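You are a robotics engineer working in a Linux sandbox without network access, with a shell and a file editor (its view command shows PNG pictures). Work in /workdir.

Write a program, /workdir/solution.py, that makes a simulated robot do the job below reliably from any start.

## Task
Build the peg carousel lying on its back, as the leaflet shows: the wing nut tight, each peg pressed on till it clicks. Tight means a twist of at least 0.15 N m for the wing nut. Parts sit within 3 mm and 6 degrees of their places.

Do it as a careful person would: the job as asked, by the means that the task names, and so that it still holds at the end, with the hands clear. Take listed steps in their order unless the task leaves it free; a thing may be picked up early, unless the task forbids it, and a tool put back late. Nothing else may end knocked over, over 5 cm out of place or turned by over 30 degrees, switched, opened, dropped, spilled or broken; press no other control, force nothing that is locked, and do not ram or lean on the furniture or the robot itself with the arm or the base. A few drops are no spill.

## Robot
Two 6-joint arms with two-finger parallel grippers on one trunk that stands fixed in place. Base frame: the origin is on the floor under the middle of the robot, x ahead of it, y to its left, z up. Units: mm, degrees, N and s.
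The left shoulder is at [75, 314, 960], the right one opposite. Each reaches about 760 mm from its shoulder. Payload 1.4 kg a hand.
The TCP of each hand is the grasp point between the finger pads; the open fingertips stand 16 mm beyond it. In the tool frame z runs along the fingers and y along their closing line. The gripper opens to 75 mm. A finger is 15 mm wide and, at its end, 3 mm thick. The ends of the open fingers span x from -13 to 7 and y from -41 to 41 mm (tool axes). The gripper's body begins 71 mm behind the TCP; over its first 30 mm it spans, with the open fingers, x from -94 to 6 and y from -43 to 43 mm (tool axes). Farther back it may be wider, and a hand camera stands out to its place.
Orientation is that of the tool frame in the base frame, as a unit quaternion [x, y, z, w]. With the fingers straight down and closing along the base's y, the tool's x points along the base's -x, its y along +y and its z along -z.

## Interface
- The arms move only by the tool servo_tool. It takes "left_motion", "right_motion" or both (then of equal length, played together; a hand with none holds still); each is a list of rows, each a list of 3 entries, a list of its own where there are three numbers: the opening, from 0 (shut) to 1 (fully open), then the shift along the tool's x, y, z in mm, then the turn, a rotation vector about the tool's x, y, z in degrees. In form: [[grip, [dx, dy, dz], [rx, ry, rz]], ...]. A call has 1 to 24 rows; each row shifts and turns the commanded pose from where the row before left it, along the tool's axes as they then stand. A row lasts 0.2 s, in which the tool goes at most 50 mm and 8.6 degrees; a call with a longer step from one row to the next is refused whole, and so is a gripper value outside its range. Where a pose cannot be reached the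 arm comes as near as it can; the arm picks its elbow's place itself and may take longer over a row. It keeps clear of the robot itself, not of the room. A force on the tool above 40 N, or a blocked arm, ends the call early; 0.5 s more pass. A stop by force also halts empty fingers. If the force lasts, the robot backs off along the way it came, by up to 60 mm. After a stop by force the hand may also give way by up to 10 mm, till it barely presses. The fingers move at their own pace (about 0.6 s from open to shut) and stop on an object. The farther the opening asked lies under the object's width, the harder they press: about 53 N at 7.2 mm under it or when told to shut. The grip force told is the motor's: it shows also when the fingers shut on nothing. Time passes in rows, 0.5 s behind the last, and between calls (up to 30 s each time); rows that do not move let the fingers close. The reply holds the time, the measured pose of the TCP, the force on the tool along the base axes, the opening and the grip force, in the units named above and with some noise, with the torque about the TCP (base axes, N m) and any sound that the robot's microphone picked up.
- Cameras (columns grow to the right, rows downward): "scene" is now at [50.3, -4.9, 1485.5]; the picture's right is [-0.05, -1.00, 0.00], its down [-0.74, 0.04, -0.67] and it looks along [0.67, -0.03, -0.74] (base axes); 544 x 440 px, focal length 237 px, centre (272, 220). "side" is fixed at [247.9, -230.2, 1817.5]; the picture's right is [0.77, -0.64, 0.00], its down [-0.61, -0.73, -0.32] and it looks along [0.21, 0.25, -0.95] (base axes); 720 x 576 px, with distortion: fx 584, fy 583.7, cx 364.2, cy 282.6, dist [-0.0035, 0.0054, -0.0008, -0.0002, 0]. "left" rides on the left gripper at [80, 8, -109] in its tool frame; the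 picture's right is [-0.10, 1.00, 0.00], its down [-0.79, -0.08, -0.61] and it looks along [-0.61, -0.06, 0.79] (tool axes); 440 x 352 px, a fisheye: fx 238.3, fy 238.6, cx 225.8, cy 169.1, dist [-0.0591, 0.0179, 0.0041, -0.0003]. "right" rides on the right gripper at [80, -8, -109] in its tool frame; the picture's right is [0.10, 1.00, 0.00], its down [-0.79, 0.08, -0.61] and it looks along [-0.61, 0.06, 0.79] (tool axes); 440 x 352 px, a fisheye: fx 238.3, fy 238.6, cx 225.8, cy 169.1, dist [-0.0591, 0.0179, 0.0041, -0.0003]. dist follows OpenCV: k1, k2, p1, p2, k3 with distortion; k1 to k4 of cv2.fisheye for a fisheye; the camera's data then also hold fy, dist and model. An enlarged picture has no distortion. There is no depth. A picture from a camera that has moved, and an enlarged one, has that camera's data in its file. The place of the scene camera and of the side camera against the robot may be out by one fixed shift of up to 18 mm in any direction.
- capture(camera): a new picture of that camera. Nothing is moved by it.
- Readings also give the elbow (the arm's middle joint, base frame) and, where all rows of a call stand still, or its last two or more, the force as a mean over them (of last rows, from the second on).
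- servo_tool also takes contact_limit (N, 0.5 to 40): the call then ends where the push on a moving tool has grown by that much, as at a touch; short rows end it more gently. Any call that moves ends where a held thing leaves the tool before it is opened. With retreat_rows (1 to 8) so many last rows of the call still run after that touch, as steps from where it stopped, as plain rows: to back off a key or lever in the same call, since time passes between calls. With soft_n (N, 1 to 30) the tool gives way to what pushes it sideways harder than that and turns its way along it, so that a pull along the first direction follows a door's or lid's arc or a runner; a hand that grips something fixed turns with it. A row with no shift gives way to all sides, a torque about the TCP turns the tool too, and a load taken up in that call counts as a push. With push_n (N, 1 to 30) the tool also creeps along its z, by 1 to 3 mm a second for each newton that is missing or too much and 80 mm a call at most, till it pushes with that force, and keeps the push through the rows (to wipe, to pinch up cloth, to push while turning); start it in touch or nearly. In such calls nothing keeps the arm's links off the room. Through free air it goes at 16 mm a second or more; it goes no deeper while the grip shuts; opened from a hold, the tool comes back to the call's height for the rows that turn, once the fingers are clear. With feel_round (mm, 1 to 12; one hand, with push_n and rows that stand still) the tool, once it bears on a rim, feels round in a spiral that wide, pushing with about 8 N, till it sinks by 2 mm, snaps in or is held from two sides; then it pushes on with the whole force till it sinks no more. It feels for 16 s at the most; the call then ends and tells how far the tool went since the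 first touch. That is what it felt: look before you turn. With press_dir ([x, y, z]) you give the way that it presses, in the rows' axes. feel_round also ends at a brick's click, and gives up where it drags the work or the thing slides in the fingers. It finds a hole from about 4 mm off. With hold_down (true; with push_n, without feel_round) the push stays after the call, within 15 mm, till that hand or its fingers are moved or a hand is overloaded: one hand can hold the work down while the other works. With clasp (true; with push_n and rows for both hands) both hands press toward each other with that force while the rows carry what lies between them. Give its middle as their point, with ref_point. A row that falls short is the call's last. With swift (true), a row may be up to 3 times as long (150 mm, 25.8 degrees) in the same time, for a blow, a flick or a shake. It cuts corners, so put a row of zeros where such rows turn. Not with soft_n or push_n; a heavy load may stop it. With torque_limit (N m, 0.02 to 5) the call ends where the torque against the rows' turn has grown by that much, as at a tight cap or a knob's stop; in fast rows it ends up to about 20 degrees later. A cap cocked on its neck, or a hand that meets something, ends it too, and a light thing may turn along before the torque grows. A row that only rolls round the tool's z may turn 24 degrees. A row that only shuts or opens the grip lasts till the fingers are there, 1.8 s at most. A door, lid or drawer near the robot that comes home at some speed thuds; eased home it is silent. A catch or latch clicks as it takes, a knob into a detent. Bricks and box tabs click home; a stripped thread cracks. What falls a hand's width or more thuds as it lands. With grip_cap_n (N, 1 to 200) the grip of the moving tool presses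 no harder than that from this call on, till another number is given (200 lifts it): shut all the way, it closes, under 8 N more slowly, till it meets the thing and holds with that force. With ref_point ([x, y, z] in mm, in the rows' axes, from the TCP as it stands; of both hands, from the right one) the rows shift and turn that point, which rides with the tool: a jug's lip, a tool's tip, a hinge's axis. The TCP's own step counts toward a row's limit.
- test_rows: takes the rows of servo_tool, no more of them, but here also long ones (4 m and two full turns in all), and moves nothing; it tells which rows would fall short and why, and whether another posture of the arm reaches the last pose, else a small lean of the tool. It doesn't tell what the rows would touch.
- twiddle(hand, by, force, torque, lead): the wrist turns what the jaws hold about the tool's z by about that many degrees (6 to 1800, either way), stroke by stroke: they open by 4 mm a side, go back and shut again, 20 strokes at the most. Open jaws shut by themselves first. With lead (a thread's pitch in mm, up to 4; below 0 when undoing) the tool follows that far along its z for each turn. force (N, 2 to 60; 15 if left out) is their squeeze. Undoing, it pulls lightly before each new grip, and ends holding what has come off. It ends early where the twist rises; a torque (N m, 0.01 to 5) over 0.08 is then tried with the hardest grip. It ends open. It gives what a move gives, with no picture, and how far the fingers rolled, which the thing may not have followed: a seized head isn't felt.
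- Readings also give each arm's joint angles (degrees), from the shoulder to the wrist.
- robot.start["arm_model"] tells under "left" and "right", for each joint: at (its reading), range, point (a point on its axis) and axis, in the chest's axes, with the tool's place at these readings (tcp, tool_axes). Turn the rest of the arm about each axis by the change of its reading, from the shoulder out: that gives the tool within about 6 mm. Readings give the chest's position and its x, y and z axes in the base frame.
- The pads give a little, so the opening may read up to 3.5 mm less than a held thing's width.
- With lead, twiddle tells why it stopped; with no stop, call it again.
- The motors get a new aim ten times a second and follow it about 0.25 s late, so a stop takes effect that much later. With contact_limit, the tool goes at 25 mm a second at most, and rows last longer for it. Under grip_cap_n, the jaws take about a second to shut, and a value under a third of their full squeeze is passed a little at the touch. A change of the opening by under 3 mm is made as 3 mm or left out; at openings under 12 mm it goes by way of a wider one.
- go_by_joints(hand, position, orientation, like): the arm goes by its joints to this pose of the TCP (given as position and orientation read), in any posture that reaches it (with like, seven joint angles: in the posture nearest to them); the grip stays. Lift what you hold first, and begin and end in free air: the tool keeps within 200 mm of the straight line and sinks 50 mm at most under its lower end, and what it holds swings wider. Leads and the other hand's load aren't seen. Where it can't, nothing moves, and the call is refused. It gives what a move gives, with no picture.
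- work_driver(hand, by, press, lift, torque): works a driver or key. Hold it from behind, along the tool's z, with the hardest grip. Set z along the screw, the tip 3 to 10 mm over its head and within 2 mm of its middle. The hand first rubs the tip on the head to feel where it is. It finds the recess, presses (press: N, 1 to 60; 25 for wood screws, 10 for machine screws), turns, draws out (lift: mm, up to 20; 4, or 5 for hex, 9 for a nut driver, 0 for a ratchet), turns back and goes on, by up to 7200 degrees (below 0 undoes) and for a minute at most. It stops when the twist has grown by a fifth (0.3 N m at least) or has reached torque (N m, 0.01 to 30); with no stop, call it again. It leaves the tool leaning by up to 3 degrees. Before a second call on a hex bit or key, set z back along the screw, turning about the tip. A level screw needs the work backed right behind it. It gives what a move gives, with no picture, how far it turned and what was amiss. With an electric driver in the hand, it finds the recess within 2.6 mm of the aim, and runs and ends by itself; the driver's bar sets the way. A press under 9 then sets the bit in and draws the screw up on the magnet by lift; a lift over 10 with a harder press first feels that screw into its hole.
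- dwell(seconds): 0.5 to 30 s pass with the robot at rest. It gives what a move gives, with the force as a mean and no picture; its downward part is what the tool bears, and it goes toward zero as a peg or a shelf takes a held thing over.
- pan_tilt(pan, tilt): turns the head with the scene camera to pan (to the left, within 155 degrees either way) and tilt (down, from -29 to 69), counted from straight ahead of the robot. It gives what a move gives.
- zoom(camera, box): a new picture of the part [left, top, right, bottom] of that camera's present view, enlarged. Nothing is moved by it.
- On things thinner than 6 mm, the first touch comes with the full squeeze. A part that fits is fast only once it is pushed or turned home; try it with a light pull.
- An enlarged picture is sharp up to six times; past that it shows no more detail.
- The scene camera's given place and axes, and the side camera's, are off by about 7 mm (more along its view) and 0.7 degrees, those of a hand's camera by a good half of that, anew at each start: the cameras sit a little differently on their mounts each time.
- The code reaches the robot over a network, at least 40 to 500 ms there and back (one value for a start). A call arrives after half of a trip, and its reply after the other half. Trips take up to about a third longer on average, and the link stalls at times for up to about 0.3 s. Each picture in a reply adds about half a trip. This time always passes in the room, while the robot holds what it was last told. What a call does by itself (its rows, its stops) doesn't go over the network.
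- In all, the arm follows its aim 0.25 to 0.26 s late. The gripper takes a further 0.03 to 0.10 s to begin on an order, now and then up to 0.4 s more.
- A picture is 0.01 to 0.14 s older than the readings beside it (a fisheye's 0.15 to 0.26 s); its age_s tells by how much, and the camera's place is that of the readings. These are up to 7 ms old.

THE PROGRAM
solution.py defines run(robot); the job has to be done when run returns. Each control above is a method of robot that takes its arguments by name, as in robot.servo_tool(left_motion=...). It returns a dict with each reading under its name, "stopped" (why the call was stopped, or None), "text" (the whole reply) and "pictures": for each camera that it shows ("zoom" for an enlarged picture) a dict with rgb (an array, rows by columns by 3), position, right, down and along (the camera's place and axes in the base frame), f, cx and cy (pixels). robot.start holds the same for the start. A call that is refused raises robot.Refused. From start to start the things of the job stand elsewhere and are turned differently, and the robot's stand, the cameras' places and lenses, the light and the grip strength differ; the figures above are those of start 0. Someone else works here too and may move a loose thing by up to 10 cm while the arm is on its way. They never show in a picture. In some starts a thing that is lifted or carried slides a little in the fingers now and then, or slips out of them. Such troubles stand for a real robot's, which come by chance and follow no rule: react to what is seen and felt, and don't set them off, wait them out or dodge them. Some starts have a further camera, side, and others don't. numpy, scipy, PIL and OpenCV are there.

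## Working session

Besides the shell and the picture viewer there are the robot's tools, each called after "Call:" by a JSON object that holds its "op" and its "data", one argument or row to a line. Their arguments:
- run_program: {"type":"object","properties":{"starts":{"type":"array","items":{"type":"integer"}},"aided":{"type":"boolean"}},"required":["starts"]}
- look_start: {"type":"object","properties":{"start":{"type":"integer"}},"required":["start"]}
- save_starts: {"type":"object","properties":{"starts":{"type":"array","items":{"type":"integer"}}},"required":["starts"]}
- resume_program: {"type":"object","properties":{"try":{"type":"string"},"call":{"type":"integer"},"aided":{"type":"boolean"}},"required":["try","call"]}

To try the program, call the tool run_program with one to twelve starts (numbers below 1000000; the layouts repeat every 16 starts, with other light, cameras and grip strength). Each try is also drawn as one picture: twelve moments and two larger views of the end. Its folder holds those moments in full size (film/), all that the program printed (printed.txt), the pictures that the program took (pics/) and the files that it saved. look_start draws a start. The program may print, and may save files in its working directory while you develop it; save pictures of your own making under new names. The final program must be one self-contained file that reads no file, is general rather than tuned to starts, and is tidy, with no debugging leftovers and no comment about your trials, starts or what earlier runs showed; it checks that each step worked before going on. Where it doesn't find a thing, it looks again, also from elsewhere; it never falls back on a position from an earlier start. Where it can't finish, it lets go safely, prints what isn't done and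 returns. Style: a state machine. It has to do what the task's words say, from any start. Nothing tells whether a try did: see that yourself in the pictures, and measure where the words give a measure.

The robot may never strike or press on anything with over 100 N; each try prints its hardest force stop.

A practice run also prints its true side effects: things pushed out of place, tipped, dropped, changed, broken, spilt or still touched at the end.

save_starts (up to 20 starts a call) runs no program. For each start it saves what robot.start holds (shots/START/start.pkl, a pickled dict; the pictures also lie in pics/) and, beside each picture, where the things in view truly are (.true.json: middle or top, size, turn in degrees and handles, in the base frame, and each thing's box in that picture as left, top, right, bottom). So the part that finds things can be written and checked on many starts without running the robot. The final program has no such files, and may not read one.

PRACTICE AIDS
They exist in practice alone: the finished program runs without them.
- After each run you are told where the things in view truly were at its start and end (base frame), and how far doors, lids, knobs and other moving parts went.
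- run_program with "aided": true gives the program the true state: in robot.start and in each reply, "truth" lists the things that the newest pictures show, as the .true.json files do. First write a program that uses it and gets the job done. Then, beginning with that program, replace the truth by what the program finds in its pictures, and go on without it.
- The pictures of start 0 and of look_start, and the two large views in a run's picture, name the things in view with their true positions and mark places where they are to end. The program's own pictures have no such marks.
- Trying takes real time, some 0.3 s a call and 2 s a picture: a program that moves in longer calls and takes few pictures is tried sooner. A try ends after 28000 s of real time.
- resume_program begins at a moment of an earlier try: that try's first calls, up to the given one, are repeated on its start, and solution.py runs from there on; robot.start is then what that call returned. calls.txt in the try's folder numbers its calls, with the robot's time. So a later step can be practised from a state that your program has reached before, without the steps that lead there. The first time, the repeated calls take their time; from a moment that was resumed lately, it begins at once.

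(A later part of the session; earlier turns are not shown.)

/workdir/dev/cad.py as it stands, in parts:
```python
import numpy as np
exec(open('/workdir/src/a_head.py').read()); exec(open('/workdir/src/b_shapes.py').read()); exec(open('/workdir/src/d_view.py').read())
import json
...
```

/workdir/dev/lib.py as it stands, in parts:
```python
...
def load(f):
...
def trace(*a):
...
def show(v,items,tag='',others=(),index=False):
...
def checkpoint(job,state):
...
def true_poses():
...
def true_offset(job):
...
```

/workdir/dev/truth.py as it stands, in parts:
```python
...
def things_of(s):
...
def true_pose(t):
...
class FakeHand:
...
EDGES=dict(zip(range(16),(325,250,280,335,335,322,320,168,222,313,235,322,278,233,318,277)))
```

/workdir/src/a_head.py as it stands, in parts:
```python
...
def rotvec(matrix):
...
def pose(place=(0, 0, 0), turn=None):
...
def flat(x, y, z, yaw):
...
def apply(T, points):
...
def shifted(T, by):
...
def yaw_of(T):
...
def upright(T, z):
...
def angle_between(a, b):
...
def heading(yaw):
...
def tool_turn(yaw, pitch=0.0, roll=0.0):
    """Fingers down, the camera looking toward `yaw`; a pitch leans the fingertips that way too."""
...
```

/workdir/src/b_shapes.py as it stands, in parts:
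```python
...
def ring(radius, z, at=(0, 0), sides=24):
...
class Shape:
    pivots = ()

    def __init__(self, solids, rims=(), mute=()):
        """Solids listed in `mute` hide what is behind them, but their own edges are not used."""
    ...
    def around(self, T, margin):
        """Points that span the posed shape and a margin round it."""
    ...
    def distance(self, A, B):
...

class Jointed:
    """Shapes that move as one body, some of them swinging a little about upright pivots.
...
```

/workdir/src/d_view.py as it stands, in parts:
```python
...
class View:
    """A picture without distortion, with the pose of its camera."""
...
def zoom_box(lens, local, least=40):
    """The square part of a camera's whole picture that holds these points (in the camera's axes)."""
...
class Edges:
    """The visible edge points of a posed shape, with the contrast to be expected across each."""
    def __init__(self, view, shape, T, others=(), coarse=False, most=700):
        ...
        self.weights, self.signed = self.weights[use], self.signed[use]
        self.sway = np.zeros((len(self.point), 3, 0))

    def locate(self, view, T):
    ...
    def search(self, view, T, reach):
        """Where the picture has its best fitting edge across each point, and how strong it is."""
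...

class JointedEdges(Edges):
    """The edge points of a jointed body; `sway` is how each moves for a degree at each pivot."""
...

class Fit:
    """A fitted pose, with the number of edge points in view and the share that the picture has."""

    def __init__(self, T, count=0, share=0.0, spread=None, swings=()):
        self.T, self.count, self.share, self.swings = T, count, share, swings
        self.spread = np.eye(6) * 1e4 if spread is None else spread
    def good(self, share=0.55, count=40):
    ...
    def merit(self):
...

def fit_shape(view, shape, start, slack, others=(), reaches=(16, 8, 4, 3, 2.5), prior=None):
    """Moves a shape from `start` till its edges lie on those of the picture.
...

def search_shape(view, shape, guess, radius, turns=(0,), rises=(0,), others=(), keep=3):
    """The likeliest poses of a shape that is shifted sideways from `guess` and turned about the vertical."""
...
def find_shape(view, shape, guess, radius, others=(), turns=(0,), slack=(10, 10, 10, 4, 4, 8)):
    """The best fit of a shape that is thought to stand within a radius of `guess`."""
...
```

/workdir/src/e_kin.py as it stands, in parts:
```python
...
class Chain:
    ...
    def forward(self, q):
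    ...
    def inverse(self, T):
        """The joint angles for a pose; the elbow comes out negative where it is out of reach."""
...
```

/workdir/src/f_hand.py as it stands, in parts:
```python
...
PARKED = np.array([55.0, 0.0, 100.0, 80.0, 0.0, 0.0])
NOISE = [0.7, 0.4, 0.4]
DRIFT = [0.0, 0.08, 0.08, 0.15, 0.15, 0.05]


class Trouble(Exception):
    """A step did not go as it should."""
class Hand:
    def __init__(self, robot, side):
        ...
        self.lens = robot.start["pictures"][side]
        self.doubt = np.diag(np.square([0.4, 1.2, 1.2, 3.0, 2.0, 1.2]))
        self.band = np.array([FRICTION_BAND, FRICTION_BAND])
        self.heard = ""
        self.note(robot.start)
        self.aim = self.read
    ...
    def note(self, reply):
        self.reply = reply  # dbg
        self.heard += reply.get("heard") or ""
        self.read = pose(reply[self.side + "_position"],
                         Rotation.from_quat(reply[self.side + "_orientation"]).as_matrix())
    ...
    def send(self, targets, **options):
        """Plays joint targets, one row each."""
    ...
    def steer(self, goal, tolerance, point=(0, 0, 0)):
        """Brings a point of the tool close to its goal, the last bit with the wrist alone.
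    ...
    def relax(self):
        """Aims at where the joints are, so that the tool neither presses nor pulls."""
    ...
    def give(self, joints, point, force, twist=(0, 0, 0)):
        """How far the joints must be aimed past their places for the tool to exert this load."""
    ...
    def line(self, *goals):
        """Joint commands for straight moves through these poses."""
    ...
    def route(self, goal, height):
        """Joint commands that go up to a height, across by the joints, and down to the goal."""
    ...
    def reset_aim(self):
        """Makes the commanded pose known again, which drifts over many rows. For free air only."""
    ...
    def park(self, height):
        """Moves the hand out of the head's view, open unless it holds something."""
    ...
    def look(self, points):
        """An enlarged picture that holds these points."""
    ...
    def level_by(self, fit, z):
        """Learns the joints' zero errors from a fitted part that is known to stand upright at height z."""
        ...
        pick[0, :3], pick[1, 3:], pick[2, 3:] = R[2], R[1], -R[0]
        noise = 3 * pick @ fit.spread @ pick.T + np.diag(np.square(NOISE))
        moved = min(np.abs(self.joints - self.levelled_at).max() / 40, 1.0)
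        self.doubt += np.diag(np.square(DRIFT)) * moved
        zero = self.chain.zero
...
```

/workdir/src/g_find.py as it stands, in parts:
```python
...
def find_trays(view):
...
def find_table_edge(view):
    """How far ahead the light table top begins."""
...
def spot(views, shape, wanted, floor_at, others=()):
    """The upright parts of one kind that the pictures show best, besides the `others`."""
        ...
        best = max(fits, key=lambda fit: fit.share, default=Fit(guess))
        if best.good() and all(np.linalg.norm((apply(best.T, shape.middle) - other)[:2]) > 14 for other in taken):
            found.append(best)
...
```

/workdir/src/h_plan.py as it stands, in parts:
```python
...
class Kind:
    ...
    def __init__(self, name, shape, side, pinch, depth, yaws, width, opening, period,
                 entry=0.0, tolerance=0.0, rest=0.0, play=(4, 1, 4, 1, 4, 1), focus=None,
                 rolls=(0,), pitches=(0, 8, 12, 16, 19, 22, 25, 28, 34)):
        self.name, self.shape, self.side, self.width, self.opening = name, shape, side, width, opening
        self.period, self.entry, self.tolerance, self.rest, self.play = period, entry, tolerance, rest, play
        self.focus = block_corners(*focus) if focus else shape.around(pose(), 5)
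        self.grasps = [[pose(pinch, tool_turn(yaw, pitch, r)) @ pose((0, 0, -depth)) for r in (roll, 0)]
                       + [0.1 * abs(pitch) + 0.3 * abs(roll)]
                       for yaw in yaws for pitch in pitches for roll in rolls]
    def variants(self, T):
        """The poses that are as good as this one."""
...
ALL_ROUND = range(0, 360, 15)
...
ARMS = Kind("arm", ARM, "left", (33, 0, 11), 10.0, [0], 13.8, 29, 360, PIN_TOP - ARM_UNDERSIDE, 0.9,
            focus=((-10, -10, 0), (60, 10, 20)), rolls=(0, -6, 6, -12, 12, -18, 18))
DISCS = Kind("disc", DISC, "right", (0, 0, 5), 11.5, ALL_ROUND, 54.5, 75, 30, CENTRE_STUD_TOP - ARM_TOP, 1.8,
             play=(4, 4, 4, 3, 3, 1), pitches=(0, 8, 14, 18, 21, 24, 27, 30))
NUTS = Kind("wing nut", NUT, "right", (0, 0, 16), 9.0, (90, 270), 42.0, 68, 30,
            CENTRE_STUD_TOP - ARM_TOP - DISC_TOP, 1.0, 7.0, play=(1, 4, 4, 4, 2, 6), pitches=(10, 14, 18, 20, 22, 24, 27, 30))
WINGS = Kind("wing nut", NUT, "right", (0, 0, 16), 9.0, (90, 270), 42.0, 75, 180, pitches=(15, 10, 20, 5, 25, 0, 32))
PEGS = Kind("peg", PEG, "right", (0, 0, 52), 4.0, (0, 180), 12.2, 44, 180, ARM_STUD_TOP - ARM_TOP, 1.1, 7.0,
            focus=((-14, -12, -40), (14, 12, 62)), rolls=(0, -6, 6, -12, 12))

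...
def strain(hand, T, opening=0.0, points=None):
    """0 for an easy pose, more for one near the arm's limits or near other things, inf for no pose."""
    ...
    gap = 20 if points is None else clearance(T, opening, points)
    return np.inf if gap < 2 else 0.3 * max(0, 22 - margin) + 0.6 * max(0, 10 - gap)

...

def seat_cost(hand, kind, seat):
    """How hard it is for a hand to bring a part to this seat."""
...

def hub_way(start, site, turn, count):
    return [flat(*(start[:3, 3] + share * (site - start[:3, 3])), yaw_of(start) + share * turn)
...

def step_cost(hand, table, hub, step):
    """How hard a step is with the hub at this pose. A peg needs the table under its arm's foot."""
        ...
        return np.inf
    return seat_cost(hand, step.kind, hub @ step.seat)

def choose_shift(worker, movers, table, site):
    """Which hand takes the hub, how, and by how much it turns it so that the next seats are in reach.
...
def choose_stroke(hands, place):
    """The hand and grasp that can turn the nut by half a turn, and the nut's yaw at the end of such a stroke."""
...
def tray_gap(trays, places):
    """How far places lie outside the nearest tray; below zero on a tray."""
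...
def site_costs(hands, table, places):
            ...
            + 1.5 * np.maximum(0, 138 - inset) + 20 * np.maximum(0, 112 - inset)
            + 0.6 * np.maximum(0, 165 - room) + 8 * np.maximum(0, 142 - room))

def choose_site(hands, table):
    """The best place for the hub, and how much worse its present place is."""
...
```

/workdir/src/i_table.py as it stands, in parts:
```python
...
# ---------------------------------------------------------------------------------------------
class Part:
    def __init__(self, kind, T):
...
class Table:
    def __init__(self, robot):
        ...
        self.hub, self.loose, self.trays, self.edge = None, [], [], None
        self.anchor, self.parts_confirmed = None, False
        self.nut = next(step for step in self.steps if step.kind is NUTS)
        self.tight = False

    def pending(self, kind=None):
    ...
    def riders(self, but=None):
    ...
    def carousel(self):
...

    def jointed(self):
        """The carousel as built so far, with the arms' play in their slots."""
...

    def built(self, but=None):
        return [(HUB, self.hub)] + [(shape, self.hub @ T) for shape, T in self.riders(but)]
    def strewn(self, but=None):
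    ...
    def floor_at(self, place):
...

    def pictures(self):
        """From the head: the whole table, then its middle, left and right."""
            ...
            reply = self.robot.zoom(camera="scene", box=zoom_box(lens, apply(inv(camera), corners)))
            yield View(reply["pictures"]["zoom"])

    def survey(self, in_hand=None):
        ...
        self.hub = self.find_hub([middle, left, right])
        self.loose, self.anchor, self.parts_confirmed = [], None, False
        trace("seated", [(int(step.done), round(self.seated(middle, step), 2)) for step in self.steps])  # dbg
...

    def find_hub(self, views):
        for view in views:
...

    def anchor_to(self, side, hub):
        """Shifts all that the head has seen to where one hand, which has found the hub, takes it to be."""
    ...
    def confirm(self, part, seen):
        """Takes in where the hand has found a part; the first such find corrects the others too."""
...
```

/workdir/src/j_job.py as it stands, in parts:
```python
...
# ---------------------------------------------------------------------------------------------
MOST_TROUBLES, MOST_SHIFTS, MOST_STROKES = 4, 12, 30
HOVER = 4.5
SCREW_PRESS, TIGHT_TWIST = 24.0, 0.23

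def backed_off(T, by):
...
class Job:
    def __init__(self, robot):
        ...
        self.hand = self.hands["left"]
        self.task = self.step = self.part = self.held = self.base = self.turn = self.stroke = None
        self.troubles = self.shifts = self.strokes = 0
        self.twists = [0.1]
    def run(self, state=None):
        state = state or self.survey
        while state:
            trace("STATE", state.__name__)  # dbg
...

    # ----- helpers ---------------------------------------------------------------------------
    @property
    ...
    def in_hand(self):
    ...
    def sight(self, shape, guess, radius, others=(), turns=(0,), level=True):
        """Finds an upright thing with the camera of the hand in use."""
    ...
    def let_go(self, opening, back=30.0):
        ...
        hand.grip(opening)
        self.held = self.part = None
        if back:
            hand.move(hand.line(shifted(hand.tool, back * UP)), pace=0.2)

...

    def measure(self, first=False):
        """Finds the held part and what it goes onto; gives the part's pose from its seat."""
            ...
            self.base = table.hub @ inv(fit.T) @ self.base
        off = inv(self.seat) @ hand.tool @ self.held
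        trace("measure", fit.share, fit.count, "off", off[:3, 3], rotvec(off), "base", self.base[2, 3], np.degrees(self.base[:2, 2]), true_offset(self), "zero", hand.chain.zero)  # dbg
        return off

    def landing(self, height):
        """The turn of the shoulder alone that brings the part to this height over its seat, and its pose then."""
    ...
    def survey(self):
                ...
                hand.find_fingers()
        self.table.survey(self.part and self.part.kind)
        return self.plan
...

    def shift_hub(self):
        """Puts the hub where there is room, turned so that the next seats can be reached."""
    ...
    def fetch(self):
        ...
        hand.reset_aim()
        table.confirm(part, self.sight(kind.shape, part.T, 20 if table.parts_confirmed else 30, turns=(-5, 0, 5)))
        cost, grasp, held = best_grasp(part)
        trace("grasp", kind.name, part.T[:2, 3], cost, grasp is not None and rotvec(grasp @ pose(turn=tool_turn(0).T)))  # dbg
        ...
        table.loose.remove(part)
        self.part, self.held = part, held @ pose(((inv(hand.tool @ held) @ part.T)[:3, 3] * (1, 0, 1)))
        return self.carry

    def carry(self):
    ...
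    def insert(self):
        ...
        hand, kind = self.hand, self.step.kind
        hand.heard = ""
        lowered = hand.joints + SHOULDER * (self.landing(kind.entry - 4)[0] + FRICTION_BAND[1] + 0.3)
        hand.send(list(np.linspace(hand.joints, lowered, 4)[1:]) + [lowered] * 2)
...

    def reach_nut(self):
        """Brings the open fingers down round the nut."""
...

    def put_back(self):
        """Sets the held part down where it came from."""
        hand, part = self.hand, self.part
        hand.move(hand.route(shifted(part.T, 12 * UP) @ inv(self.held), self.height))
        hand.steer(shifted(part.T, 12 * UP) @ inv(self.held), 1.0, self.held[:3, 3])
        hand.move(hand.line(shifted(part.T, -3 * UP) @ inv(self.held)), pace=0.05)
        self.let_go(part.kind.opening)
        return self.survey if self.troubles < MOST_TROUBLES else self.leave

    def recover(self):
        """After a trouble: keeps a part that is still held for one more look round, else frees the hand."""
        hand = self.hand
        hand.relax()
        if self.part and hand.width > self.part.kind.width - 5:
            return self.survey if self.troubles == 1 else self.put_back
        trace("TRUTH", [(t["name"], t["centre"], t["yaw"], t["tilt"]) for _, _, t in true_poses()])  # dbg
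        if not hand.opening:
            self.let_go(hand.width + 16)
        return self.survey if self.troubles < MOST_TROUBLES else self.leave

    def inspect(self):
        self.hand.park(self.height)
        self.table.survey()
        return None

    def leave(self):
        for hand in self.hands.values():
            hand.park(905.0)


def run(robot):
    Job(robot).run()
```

View /workdir/v/a.png

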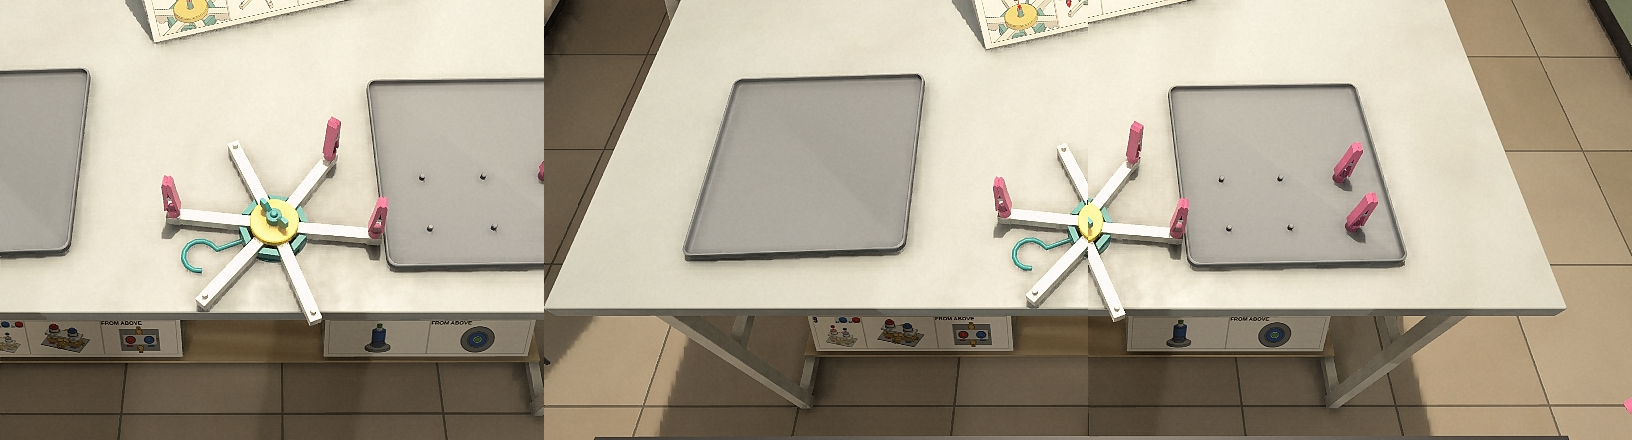

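```bash
cd /workdir && cp -r src src_bak033 && python - <<'E'
import re
def sub(f,a,b,n=1):
    s=open(f).read(); assert s.count(a)>=1,(f,a); open(f,'w').write(s.replace(a,b) if n==0 else s.replace(a,b,n))
def cut(f,a,b,new=''):
    s=open(f).read(); i=s.index(a); j=s.index(b,i) if b else len(s); open(f,'w').write(s[:i]+new+s[j:])
# shapes / view: drop the jointed body
cut('src/b_shapes.py','class Jointed:',None); s=open('src/b_shapes.py').read().rstrip()+'\n\n\n'; open('src/b_shapes.py','w').write(s)
sub('src/b_shapes.py','    pivots = ()\n\n','')
cut('src/d_view.py','class JointedEdges','class Fit:')
sub('src/d_view.py','        self.sway = np.zeros((len(self.point), 3, 0))\n','')
sub('src/d_view.py','spread=None, swings=()):\n        self.T, self.count, self.share, self.swings = T, count, share, swings','spread=None):\n        self.T, self.count, self.share = T, count, share')
cut('src/d_view.py','def fit_shape','def search_shape','''def fit_shape(view, shape, start, slack, others=(), reaches=(16, 8, 4, 3, 2.5)):
    """Moves a shape from `start` till its edges lie on those of the picture.

    `slack` is how far it may stray: mm along, then degrees about, its own axes. A seventh unknown,
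    `bleed`, is by how many pixels light areas spread into dark ones."""
    T = start.copy()
    stiffness = np.diag(np.r_[1 / np.square(slack), 4.0])
    for reach in reaches:
        edges = Edges(view, shape, T, others, reach > 6)
        if len(edges.point) < 12:
            return Fit(T)
        bright, bleed = edges.signed * np.sign(edges.weights.sum(1).round(3)), 0.0
        for _ in range(2):
            target, across, strength = edges.search(view, T, reach)
            for narrowing in (1.0, 0.7, 0.5, 0.5):
                local = apply(inv(view.camera) @ T, edges.point)
                pixel = view.f * local[:, :2] / local[:, 2:] + view.centre
                miss = ((target - pixel) * across).sum(1) - bleed * bright
                pull = np.c_[across, -(across * local[:, :2]).sum(1) / local[:, 2]] * view.f / local[:, 2:]
                pull = pull @ view.camera[:3, :3].T @ T[:3, :3]
                J = np.c_[pull, np.radians(np.cross(edges.point, pull)), bright]
                weight = strength * np.clip(1 - (miss / (reach * narrowing * 1.3)) ** 2, 0, 1) ** 2
                weight = weight / (0.35 * reach) ** 2 * min(1.0, 150 / len(miss))
                off = inv(start) @ T
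                H = J.T @ (J * weight[:, None]) + stiffness
                move = np.linalg.solve(H, J.T @ (weight * miss) - stiffness @ np.r_[off[:3, 3], rotvec(off), bleed])
                T, bleed = T @ pose(move[:3], rot(move[3:6])), bleed + move[6]
    found = (np.abs(miss) < 1.3) & (strength > 0.1)
    return Fit(T, len(found), found.mean(), np.linalg.inv(H)[:6, :6])


''')
# hand
sub('src/f_hand.py','NOISE = [0.7, 0.4, 0.4]\nDRIFT = [0.0, 0.08, 0.08, 0.15, 0.15, 0.05]\n','''ZERO_DOUBT = np.array([0.4, 1.2, 1.2, 3.0, 2.0, 1.2])
ZERO_DRIFT = np.array([0.0, 0.08, 0.08, 0.15, 0.15, 0.05])
LEVEL_NOISE = np.array([0.7, 0.4, 0.4])
''')
sub('src/f_hand.py','np.square([0.4, 1.2, 1.2, 3.0, 2.0, 1.2])','ZERO_DOUBT ** 2')
sub('src/f_hand.py','np.square(NOISE)','LEVEL_NOISE ** 2'); sub('src/f_hand.py','np.square(DRIFT)','ZERO_DRIFT ** 2')
# find
sub('src/g_find.py','if best.good() and all','if best.good(0.68) and all')
# plan
sub('src/h_plan.py','rolls=(0,), pitches=(0, 8, 12, 16, 19, 22, 25, 28, 34)):','rolls=(0,), pitches=(0, 8, 12, 16, 19, 22, 25, 28, 34), easy_pitch=90):')
sub('src/h_plan.py','[0.1 * abs(pitch) + 0.3 * abs(roll)]','[0.1 * pitch + 1.5 * max(0, pitch - easy_pitch) + 0.3 * abs(roll)]')
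sub('src/h_plan.py','rolls=(0, -6, 6, -12, 12))','rolls=(0, -6, 6, -12, 12), easy_pitch=16)')
sub('src/h_plan.py','''    return np.inf if gap < 2 else 0.3 * max(0, 22 - margin) + 0.6 * max(0, 10 - gap)''','''    stretch = max(0, 30 - hand.chain.inverse(T)[2])
    return np.inf if gap < 2 else 0.3 * max(0, 22 - margin) + 0.4 * stretch + 0.6 * max(0, 10 - gap)''')
cut('src/h_plan.py','def seat_cost','def hub_way','''def seat_cost(hand, kind, seat, held=None):
    """How hard it is for a hand to bring a part to this seat, with any grasp or the one it has."""
    if held is not None:
        return min(strain(hand, variant @ inv(held)) for variant in kind.variants(seat))
    best = np.inf
    for grasp, square, cost in kind.grasps:
        if cost < best and np.array_equal(grasp, square):
            best = min(best, cost + strain(hand, seat @ square))
    return best


''')
sub('src/h_plan.py','def step_cost(hand, table, hub, step):','def step_cost(hand, table, hub, step, held=None):')
sub('src/h_plan.py','return seat_cost(hand, step.kind, hub @ step.seat)','return seat_cost(hand, step.kind, hub @ step.seat, held)')
sub('src/h_plan.py','0.6 * np.maximum(0, 165 - room) + 8 * np.maximum(0, 142 - room)','0.6 * np.maximum(0, 168 - room) + 8 * np.maximum(0, 145 - room)')
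# table
cut('src/i_table.py','    def jointed(self)','    def built(')
sub('src/i_table.py','        self.anchor, self.parts_confirmed = None, False\n        self.nut','        self.head_error, self.head_errors = np.zeros(3), []\n        self.nut')
sub('src/i_table.py','''            yield View(reply["pictures"]["zoom"])''','''            view = View(reply["pictures"]["zoom"])
            view.camera = shifted(view.camera, self.head_error)
            yield view''')
sub('src/i_table.py','self.loose, self.anchor, self.parts_confirmed = [], None, False','self.loose = []')
cut('src/i_table.py','    def anchor_to',None,'''    def correct(self, by):
        """Takes in how far from the head's sighting a hand has found a thing, and shifts the rest to match."""
        error = (self.head_error + by) * (1, 1, 0)
        if np.linalg.norm(error) < MOST_HEAD_ERROR:
            self.head_errors.append(error)
            change = np.median(self.head_errors[-3:], axis=0) - self.head_error
            self.head_error, self.edge = self.head_error + change, self.edge + change[0]
            self.trays = [shifted(tray, change) for tray in self.trays]
            for part in self.loose:
                part.T = shifted(part.T, change)


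''')
sub('src/i_table.py','class Part:','MOST_HEAD_ERROR = 45.0\n\n\nclass Part:')
E
grep -h "STATE locate" -A4 runs/032_start*/log.txt runs/02[5-7]*/log.txt | grep "sight" | sed 's/.*now//; s/zero.*//' | tr '\n' ';' | cut -c1-1500; cat dev/truth.py | head -40
```

```text
 [ 0.6 12.2] -1.27 ; [-8.8 12.4] -2.90 ; [-4.2 16.6] 1.01 ; [ 4.8 22.5] 1.00 ; [-0.6 14.8] 0.63 ; [-4.7 12.9] 0.31 ; [0.2 0.1] -79.71 ; [-4.4 15.4] 0.44 ; [ 0.4 -0. ] 0.06 ; [-3.7 15.9] 0.67 ; [ 0.2 -0. ] -0.02 ; [-2.8 14.4] 0.48 ; [0.2 0.1] 0.03 ; [-5.6 -5. ] 0.77 ; [-7.  -3.9] -1.15 ; [-7.2 -5.7] 0.28 ; [0.2 0.5] 9.74 ; [-7.3 -0.6] 0.31 ; [0.3 0.3] -0.39 ; [-1.2  0.6] -0.97 ; [22.3  7.2] 0.86 ; [23.9  4.7] -0.52 ; [23.7  5.5] -0.42 ; [23.7  5.6] -0.38 ; [-2.5 -4.6] 1.29 ; [  6.2 -13.9] -1.02 ; [2.1 6.8] 3.40 ; [5.3 2. ] 2.01 ; [7.1 1.9] 1.87 ; [-16.5 -13.4] -0.91 ; [-35.4  -4.3] 0.16 ; [-33.4  -4.2] -0.22 ; [-0.1  0.4] 51.57 ; [-33.1  -1.8] 0.44 ; [0.1 0.2] 0.05 ; [-32.2  -3.4] 0.26 ; [0.  0.3] 0.03 ; [16.1  1.7] 1.19 ; [28.9 11.4] 0.61 ; [30.4  9.9] 0.85 ; [-4.5  7.2] 2.45 ; [-5.3  3.2] -1.59 ; [-4.8  5.7] 2.21 ; [-12.1   3.6] 2.68 ; [0.6 0.2] 48.31 ; [2.8 4.4] 0.76 ; [ 6. 12.] 0.20 ;
from lib import *
import glob
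def things_of(s):
    th={}
    for f in glob.glob(f'/workdir/shots/{s}/pics/*.true.json'):
        for t in json.load(open(f))['things']: th[(t['name'],tuple(t['centre']))]=t
    return list(th.values())
def true_pose(t):
    c=np.array(t['centre']); z=t['foot_top_z'][0]; n=t['name']
    if n=='carousel hub':
        yaw=t['yaw']+60; c=c-37*heading(yaw+30); return HUB,flat(c[0],c[1],TABLE_Z,yaw)
    if n=='carousel arm': return ARM,flat(c[0],c[1],z,t['yaw'])@pose((-48.75,0,0))
    sh={'locking disc':DISC,'wing nut':NUT,'swivel peg':PEG}.get(n)
    return sh,flat(c[0],c[1],z,t['yaw'])
class FakeHand:
    def __init__(s,st,side): s.chain=Chain(st['arm_model'][side]['point'][0]); s.side=side
EDGES=dict(zip(range(16),(325,250,280,335,335,322,320,168,222,313,235,322,278,233,318,277)))
```

```bash
cd /workdir && cat > /tmp/ed.py <<'E'
def sub(f,a,b,n=1):
    s=open(f).read(); assert s.count(a)>=1,(f,a); open(f,'w').write(s.replace(a,b) if n==0 else s.replace(a,b,n))
def cut(f,a,b,new=''):
    s=open(f).read(); i=s.index(a); j=s.index(b,i) if b else len(s); open(f,'w').write(s[:i]+new+s[j:])
E
cp /tmp/ed.py tools/ed.py; python - <<'E'
import sys; sys.path.insert(0,'tools')
from ed import *
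T='src/i_table.py'; J='src/j_job.py'
sub(T,'MOST_HEAD_ERROR = 45.0','MOST_HEAD_ERROR = 36.0')
sub(T,'        self.tight = False\n','        self.tight, self.unseen, self.lens = False, [], None\n')
cut(T,'    def pictures(self)','    def find_hub','''    def picture(self, xs, ys):
        """An enlarged picture of a part of the table, from the head."""
        corners = np.array(list(itertools.product(xs, ys, (TABLE_Z, TABLE_Z + 60)))) - self.head_error
        box = zoom_box(self.lens, apply(inv(View(self.lens).camera), corners))
        view = View(self.robot.zoom(camera="scene", box=box)["pictures"]["zoom"])
        view.camera = shifted(view.camera, self.head_error)
        return view

    def survey(self, in_hand=None):
        self.robot.pan_tilt(pan=0, tilt=58)
        self.lens = self.robot.capture(camera="scene")["pictures"]["scene"]
        whole = self.picture((120, 720), (-540, 540))
        middle, left, right = (self.picture((230, 690), ys) for ys in ((-210, 210), (90, 500), (-500, -90)))
        self.trays, self.edge = find_trays(whole), find_table_edge(whole)
        self.hub, self.loose = self.find_hub([middle, left, right]), []
        self.check_seats(in_hand)
        for kind in (PEGS, DISCS, NUTS, ARMS):
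            views = [left, middle, right] if kind is ARMS else [right, middle, left]
            wanted = len(self.pending(kind)) - (kind is in_hand)
            unseen = [step for step in self.unseen if step.kind is kind]
            found = spot(views, kind.shape, wanted + len(unseen), self.floor_at, self.built() + self.strewn())
            self.loose += [Part(kind, upright(T, self.floor_at(apply(T, kind.shape.middle)))) for T in found]
            for step in unseen[:max(0, len(found) - wanted)]:
                step.done = False
        self.tight &= self.nut.done
        for view in (middle, left, right):  # dbg
            show(view, self.built() + self.strewn(), "survey", index=True)  # dbg

    def check_seats(self, in_hand):
        """Notes mounted parts that are not to be seen, and a part that has fallen into its seat."""
        view = self.picture(*(self.hub[:2, 3, None] + (-140, 140)))
        self.unseen = [step for step in self.steps if step.done and self.seated(view, step) < 0.45]
        trace("seated", [(int(step.done), round(self.seated(view, step), 2)) for step in self.steps])  # dbg
        show(view, self.built(), "seats")  # dbg
        for step in self.pending()[:1]:
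            step.done = step.kind not in (PEGS, in_hand) and self.seated(view, step) > 0.65

    def seated(self, view, step):
        """How much of a part's outline the picture shows at its seat."""
        shape, others = step.kind.shape, self.built(step)
        starts = [self.hub @ step.place @ flat(0, 0, 0, yaw) for yaw in step.kind.sways]
        return max(fit_shape(view, shape, T, (2, 2, 1.5, 0.5, 0.5, 3), others, (6, 4, 2.5)).merit() for T in starts)

''')
P='src/h_plan.py'
sub(P,'focus=None,\n','focus=None, sways=(0,),\n')
sub(P,'        self.focus = block','        self.sways = sways\n        self.focus = block')
sub(P,'focus=((-10, -10, 0), (60, 10, 20)),','focus=((-10, -10, 0), (60, 10, 20)), sways=(-3, 0, 3),')
sub(P,'play=(1, 4, 4, 4, 2, 6), pitches','play=(1, 4, 4, 4, 2, 6), sways=range(0, 180, 15),\n            pitches')
sub(J,'MOST_TROUBLES, MOST_SHIFTS, MOST_STROKES = 4, 12, 30\nHOVER = 4.5\n','MOST_TROUBLES, MOST_SHIFTS, MOST_STROKES, MOST_STATES = 4, 5, 30, 600\nHOVER = 4.5\nPEG_PRESSES, MOST_LEAD = (8, 13, 17, 20, 23, 26, 29, 32), 140.0\n')
sub(J,'''        self.task = self.step = self.part = self.held = self.base = self.turn = self.stroke = None
''','''        self.task = self.step = self.part = self.held = self.base = self.turn = self.stroke = self.located = None
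        self.arm_height, self.touch = TABLE_Z, 0.0
''')
cut(J,'        while state:','    # ----- helpers','''        for _ in range(MOST_STATES):
            trace("STATE", state.__name__)  # dbg
            checkpoint(self, state)  # dbg
            try:
                state = state()
            except (Trouble, self.robot.Refused) as trouble:
                print(f"{state.__name__}: {trouble}")
                trace("TROUBLE", trouble)  # dbg
                self.troubles += 1
                state = self.recover if self.troubles < MOST_TROUBLES + 3 else None
            if state is None:
                break
        undone = [step.kind.name for step in self.table.steps if not step.done or step in self.table.unseen]
        undone += ["tightening the wing nut"] * (not self.table.tight)
        print("Not done: " + ", ".join(undone) if undone else "The carousel is built.")

''')
cut(J,'    def measure(self, first','    def landing','''    def measure_hub(self, first):
        table, hand, others = self.table, self.hand, self.in_hand()
        if first:
            view = hand.look(HUB.around(table.hub, 24))
            fit = find_shape(view, table.carousel(), table.hub, 22, others, (-4, 0, 4), (10, 10, 3, 1, 1, 6))
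            show(view, [(table.carousel(), fit.T)], f"first {fit.share:.2f}", others)  # dbg
            table.hub = fit.T
        view = hand.look(HUB.around(table.hub, 6))
        slack = (8, 8, 8, 3, 3, 6) if first else (6, 6, 3, 1, 1, 4)
        fit = find_shape(view, table.carousel(), table.hub, 4, others, (-4, 0, 4), slack)
        show(view, [(table.carousel(), fit.T)], f"hub {fit.share:.2f}", others)  # dbg
        trace("hub fit", fit.share, fit.count)  # dbg
        if not fit.good(0.45):
            raise Trouble("the hub is not where it was seen before")
        self.base = table.hub = hand.level_by(fit, TABLE_Z) if first else fit.T

    def measure_arm(self, first, view):
        """Finds the arm that is to carry the peg. Its height is not taken from the picture."""
        table, arm = self.table, self.step.carrier
        others = self.in_hand() + table.built(arm)
        guess = upright(table.hub @ arm.place, self.arm_height)
        fit = Fit(guess) if first else fit_shape(view, ARM, guess, (4, 4, 0.1, 0.1, 0.1, 1.5), others, (16, 10, 6, 4, 3))
        if not fit.good(0.6):
            view = self.hand.look(apply(guess, ring(48, ARM_TOP, (ARM_STUD - 12, 0))))
            fit = find_shape(view, ARM, guess, 16, others, (-4, 0, 4), (10, 10, 0.1, 0.1, 0.1, 6))
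        show(view, [(ARM, fit.T)], f"arm {fit.share:.2f}", others)  # dbg
        trace("arm fit", fit.share, fit.count, (inv(guess @ pose((96, 0, 17))) @ fit.T @ pose((96, 0, 17)))[:2, 3], yaw_of(inv(guess) @ fit.T))  # dbg
        if not fit.good(0.45):
            raise Trouble("an arm is not where it was seen before")
        self.take_arm(fit.T)

    def take_arm(self, T):
        """Takes in the pose of the peg's arm, which has some play in its slot."""
        table, arm = self.table, self.step.carrier
        self.base = upright(T, self.arm_height)
        arm.place = arm.seat @ flat(0, 0, 0, np.clip(yaw_of(inv(table.hub @ arm.seat) @ T), -5, 5))
        self.step.place = arm.place @ inv(arm.seat) @ self.step.seat
        table.hub = upright(T @ inv(arm.place), TABLE_Z)

    def feel_arm(self, rise):
        """Takes in that touch has found the arm this much higher, on the line of sight, than it was thought."""
        ray = (self.seat - self.hand.tool @ self.hand.mount)[:3, 3]
        self.arm_height += rise
        self.take_arm(shifted(self.base, ray * rise / ray[2]))
        trace("feel", rise, "arm height", self.arm_height)  # dbg

    @property
    def offset(self):
        """The held part's pose from its seat."""
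        return inv(self.seat) @ self.hand.tool @ self.held

    def measure(self, first=False):
        """Finds the held part and what it goes onto."""
        kind = self.step.kind
        view = self.measure_held(kind.play if first else np.minimum(kind.play, 1.0))
        if self.step.carrier:
            self.measure_arm(first, view)
        else:
            self.measure_hub(first)
        trace("measure off", self.offset[:3, 3], rotvec(self.offset), "base", self.base[2, 3], np.degrees(self.base[:2, 2]), true_offset(self), "zero", self.hand.chain.zero)  # dbg

''')
cut(J,'        self.table.survey(self.part and','    def shift_hub','''        self.located = None
        self.table.survey(self.part and self.part.kind)
        return self.plan

    def plan(self):
        """Chooses the next task and the hand for it."""
        table = self.table
        if table.nut.done and not table.tight:
            hand, self.task = choose_stroke(self.hands.values(), (table.hub @ table.nut.place)[:3, 3])[0], self.reach_nut
        elif table.pending():
            kind = table.pending()[0].kind
            hand, self.task = self.hands[kind.side], self.fetch
            options = table.pending(kind) if kind is PEGS else table.pending()[:1]
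            held = self.held if self.part and self.part.kind is kind else None
            costs = [step_cost(hand, table, table.hub, step, held) for step in options]
            self.step = options[int(np.argmin(costs))]
            site, loss = self.site()
            trace("plan", kind.name, np.array(costs), table.hub[:2, 3], yaw_of(table.hub), "site", site[:2], loss, "edge", table.edge)  # dbg
            patience = self.shifts + bool(self.part)
            ill_placed = kind in (ARMS, DISCS) and loss > (60 if table.riders() else 12) + 20 * patience
            if ill_placed or min(costs) > 6 + 4 * patience:
                hand, self.task = choose_shift(hand, self.hands.values(), table, site)[0], self.shift_hub
            elif held is not None:
                self.task = self.carry
        else:
            return self.inspect
        if self.part and self.task != self.carry:
            hand, self.task = self.hand, self.put_back
        if hand is not self.hand:
            self.hand.park(905.0)
            self.hand = hand
        return self.task if self.located is hand else self.locate

    def locate(self):
        """Finds the hub with the hand's own camera, which ties the head's view to that hand."""
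        table, hand, before = self.table, self.hand, self.table.hub
        poses = [pose(before[:3, 3], tool_turn(yaw, pitch)) @ pose((-15, 0, 0)) for yaw in ALL_ROUND for pitch in (0, 12, 24, 36)]
        poses = [backed_off(T, (T[2, 3] - self.height) / T[2, 2]) for T in poses]
        hand.move(hand.route(min(poses, key=lambda T: strain(hand, T) + angle_between(-UP, T[:3, 2]) / 10
                                 + abs(hand.chain.inverse(T)[5]) / 50), self.height))
        hand.reset_aim()
        self.sight_hub(48)
        if self.located is None:
            table.correct((table.hub - before)[:3, 3])
        if table.nut.done and not self.part:
            self.sight_nut(NUTS.sways)
        self.located = hand
        return self.task if HUB.distance(before, table.hub) < 8 else self.plan

''')
sub(J,'''        table.confirm(part, self.sight(kind.shape, part.T, 20 if table.parts_confirmed else 30, turns=(-5, 0, 5)))
''','''        seen = self.sight(kind.shape, part.T, 25, turns=(-5, 0, 5))
        table.correct((seen - part.T)[:3, 3])
        part.T = seen
''')
sub(J,'''(1, 0, 1)))
        return self.carry''','''(1, 0, 1)))
        self.task = self.carry
        return self.locate if kind is PEGS else self.carry''')
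cut(J,'        off = inv(self.seat) @ hand.tool @ self.held\n        trace("entered"','    def reach_nut','''        height = self.offset[2, 3]
        trace("entered", self.offset[:3, 3], hand.force)  # dbg
        if height < kind.entry - 2 or kind is PEGS:
            hand.move(hand.line(shifted(hand.tool, (kind.rest - 2 - height) * UP)), pace=0.05)
        self.measure()
        self.touch = self.offset[2, 3]
        trace("force", hand.force)  # dbg
        if kind is PEGS:
            return self.press if self.touch < kind.entry + 1 else self.lift_off
        return self.release if self.touch < kind.rest + 3.5 else self.lift_off

    def lift_off(self):
        """Lifts a part that has not gone home, to line it up again."""
        hand, kind = self.hand, self.step.kind
        if kind is PEGS:
            self.feel_arm(self.touch - kind.entry)
        hand.move(hand.line(shifted(hand.tool, (kind.entry + HOVER + 2 - self.offset[2, 3]) * UP)), 0.1)
        self.step.tries += 1
        if self.step.tries % 4 == 0:
            raise Trouble(f"the {kind.name} will not go down")
        return self.align

    def press(self):
        """Presses the peg harder and harder till it clicks."""
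        hand = self.hand
        joints = hand.joints
        for force in PEG_PRESSES:
            aim = joints + hand.give(joints, self.held[:3, 3], -force * UP)
            if np.linalg.norm((hand.nominal.forward(aim) - hand.read)[:3, 3]) > MOST_LEAD:
                break
            hand.send([aim] * 3)
            trace("press", force, hand.force, self.offset[:3, 3])  # dbg
            if hand.clicked:
                hand.relax()  # dbg
                trace("snapped", self.offset[:3, 3], hand.force)  # dbg
                self.measure()  # dbg
                return self.release
        hand.send([joints] * 3)
        self.measure()
        home = self.offset[2, 3] < self.touch - 6 and np.linalg.norm(self.offset[:2, 3]) < 3
        return self.release if home else self.lift_off

    def release(self):
        """Lets go, and checks that the part has stayed on its seat."""
        table, hand, step = self.table, self.hand, self.step
        place = self.seat if step.carrier else hand.tool @ self.held
        self.let_go(step.kind.width + 16, 22)
        table.hub = upright(table.hub, TABLE_Z)
        if step is table.nut:
            step.place = inv(table.hub) @ upright(place, place[2, 3])
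        view = hand.look(step.kind.shape.around(place, 8))
        fit = find_shape(view, step.kind.shape, place, 8, table.built(), slack=(4, 4, 4, 3, 3, 6))
        show(view, [(step.kind.shape, fit.T)], f"released {fit.share:.2f}", table.built())  # dbg
        trace("released", fit.share, fit.count, (inv(place) @ fit.T)[:3, 3], rotvec(inv(place) @ fit.T))  # dbg
        step.done = fit.good(0.5, 25) or step.kind is PEGS
        if not fit.good(0.5, 25):
            raise Trouble(f"the {step.kind.name} is not to be seen on its seat")
        self.troubles = self.shifts = 0
        return self.plan

''')
sub(J,'        hand.heard = ""\n','        hand.clicked = False\n')
sub(J,'''        self.held = self.part = None
''','''        self.held = self.part = None
        hand.clicked = False
''')
cut(J,'    def put_back','def run(robot)','''    def put_back(self):
        """Sets the held part down where it came from; a peg goes beside the pin that it stood on."""
        table, hand, part = self.table, self.hand, self.part
        places = [shifted(part.T, 20 * (part.kind is PEGS) * heading(yaw)) for yaw in ALL_ROUND]
        place = min(places, key=lambda T: tray_gap(table.trays, T[:3, 3]))
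        hand.move(hand.route(shifted(place, 12 * UP) @ inv(self.held), self.height))
        hand.steer(shifted(place, 12 * UP) @ inv(self.held), 1.0, self.held[:3, 3])
        hand.move(hand.line(shifted(place, -3 * UP) @ inv(self.held)), pace=0.05)
        self.let_go(part.kind.opening)
        return self.survey if self.troubles < MOST_TROUBLES else self.leave

    def recover(self):
        """After a trouble: keeps a part that is still held for one more look round, else frees the hand."""
        hand = self.hand
        hand.relax()
        if self.part and hand.width > self.part.kind.width - 5:
            if self.part.kind is PEGS and hand.clicked:
                return self.release
            return self.survey if self.troubles == 1 else self.put_back
        trace("TRUTH", [(t["name"], t["centre"], t["yaw"], t["tilt"]) for _, _, t in true_poses()])  # dbg
        if not hand.opening:
            self.let_go(hand.width + 16)
        return self.survey if self.troubles < MOST_TROUBLES else self.leave

    def inspect(self):
        """With the hands clear, looks whether every part is in its place."""
        self.survey()
        return self.plan if self.table.pending() else None

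    def leave(self):
        for hand in self.hands.values():
            hand.park(905.0)


''')
H='src/f_hand.py'
sub(H,'        self.heard = ""\n','        self.clicked = False\n')
sub(H,'        self.heard += reply.get("heard") or ""\n','        self.clicked |= any(sound in (reply.get("heard") or "") for sound in ("snap", "click"))\n')
E
grep -n "heard\|anchor\|confirm\|jointed\|swing(" src/*.py | cut -c1-150; cat > dev/t_plan.py <<'E'
import sys; sys.path.insert(0,'/workdir/dev')
from truth import *
for s in range(16):
    st=pickle.load(open(f'shots/{s}/start.pkl','rb')); L,R=FakeHand(st,'left'),FakeHand(st,'right')
    th=things_of(s); P=[true_pose(t) for t in th]
    t=Table(None); t.trays=[T for sh,T in P if sh is None]; t.edge=EDGES[s]; t.hub=[T for sh,T in P if sh is HUB][0]
    pegs=[T for sh,T in P if sh is PEG]
    if len(t.trays)<2:
        c=np.mean([T[:3,3] for T in pegs],0); y=yaw_of(pegs[0]); t.trays.append(flat(*(c+heading(y+90)*45),y))
    site=choose_site([L,R],t)[0]; site2=choose_site([R],t)[0]
    room=tray_gap(t.trays,site)
    sl=[seat_cost(L,ARMS,flat(*site,a)@pose((PIN_RADIUS,0,0))) for a in range(-180,180,10)]
    pc=[seat_cost(R,PEGS,flat(*site2,a)@pose((117,0,ARM_TOP))) for a in range(-180,180,10)]
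    f=lambda v:''.join('x' if not np.isfinite(c) else str(min(9,int(c))) for c in v)
    print(s,site[:2].astype(int),'room',int(room),'inset',int(site[0]-t.edge),'slots',f(sl),'pegs',site2[:2].astype(int),f(pc),'disc %.1f nut %.1f'%(seat_cost(R,DISCS,flat(*site,0)@t.steps[6].seat),seat_cost(R,NUTS,flat(*site,0)@t.steps[7].seat)))
E
python dev/t_plan.py
```

```text
src/f_hand.py:36:        self.clicked |= any(sound in (reply.get("heard") or "") for sound in ("snap", "click"))
0 [438  63] room 137 inset 113 slots xxx2000000000000000000000014xxxxxxxx pegs [438  63] 000000000000199xxxxxxxxxxxxxxxx98100 disc 0.9 nut 1.5
1 [390   0] room 187 inset 140 slots xx2000000000000000000000014xxxxxxxxx pegs [390 -18] 000000000000000001156898661110000000 disc 0.0 nut 1.0
2 [399 -87] room 145 inset 119 slots x4101222222222222222221003xxxxxxxxxx pegs [ 420 -114] 000000000000000001111111100000000000 disc 0.0 nut 1.0
3 [447  15] room 145 inset 112 slots xxx100000111111111111000002xxxxxxxxx pegs [447  15] 000000000000016999999999999999500000 disc 0.0 nut 1.0
4 [447 -48] room 145 inset 112 slots xx3004222222222222222224014xxxxxxxxx pegs [471 -75] 000000000000011999999999999711000000 disc 0.0 nut 1.0
5 [441   0] room 170 inset 119 slots xx4100001111111111111000003xxxxxxxxx pegs [459 -27] 000000000000016999999999999994100000 disc 0.0 nut 1.0
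6 [432 -87] room 146 inset 112 slots xx23xx6333222222223337xx13xxxxxxxxxx pegs [ 459 -111] 000000000000001126999999621100000000 disc 0.0 nut 1.0
7 [330   0] room 287 inset 162 slots x3000000000000000000000002xxxxxxxxxx pegs [ 330 -117] 000000000000000000000000000000000000 disc 0.0 nut 1.0
8 [360  66] room 146 inset 138 slots xx3000000000000000000000002xxxxxxxxx pegs [360  66] 000000000000000129999999999999410000 disc 0.0 nut 1.0
9 [441   0] room 227 inset 128 slots xx4100001111111111111000003xxxxxxxxx pegs [450 -60] 000000000000001179999999999310000000 disc 0.0 nut 1.0
10 [372  36] room 164 inset 137 slots xx3000000000000000000000003xxxxxxxxx pegs [372  36] 000000000000000015999999999961100000 disc 0.0 nut 1.0
11 [441   0] room 223 inset 119 slots xx4100001111111111111000003xxxxxxxxx pegs [459 -57] 000000000000001699999999999811000000 disc 0.0 nut 1.0
12 [417   0] room 168 inset 139 slots xx3000000001111111000000003xxxxxxxxx pegs [417  -9] 000000000000000149999999999931000000 disc 0.0 nut 1.0
13 [372  36] room 155 inset 139 slots xx3000000000000000000000003xxxxxxxxx pegs [372  36] 000000000000000015999999999961100000 disc 0.0 nut 1.0
14 [441   0] room 238 inset 123 slots xx4100001111111111111000003xxxxxxxxx pegs [456 -69] 000000000000001289999999998210000000 disc 0.0 nut 1.0
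15 [390 -96] room 140 inset 113 slots x4001222222222222222221014xxxxxxxxxx pegs [417 -96] 000000000000000001111111110000000000 disc 0.0 nut 1.0
```

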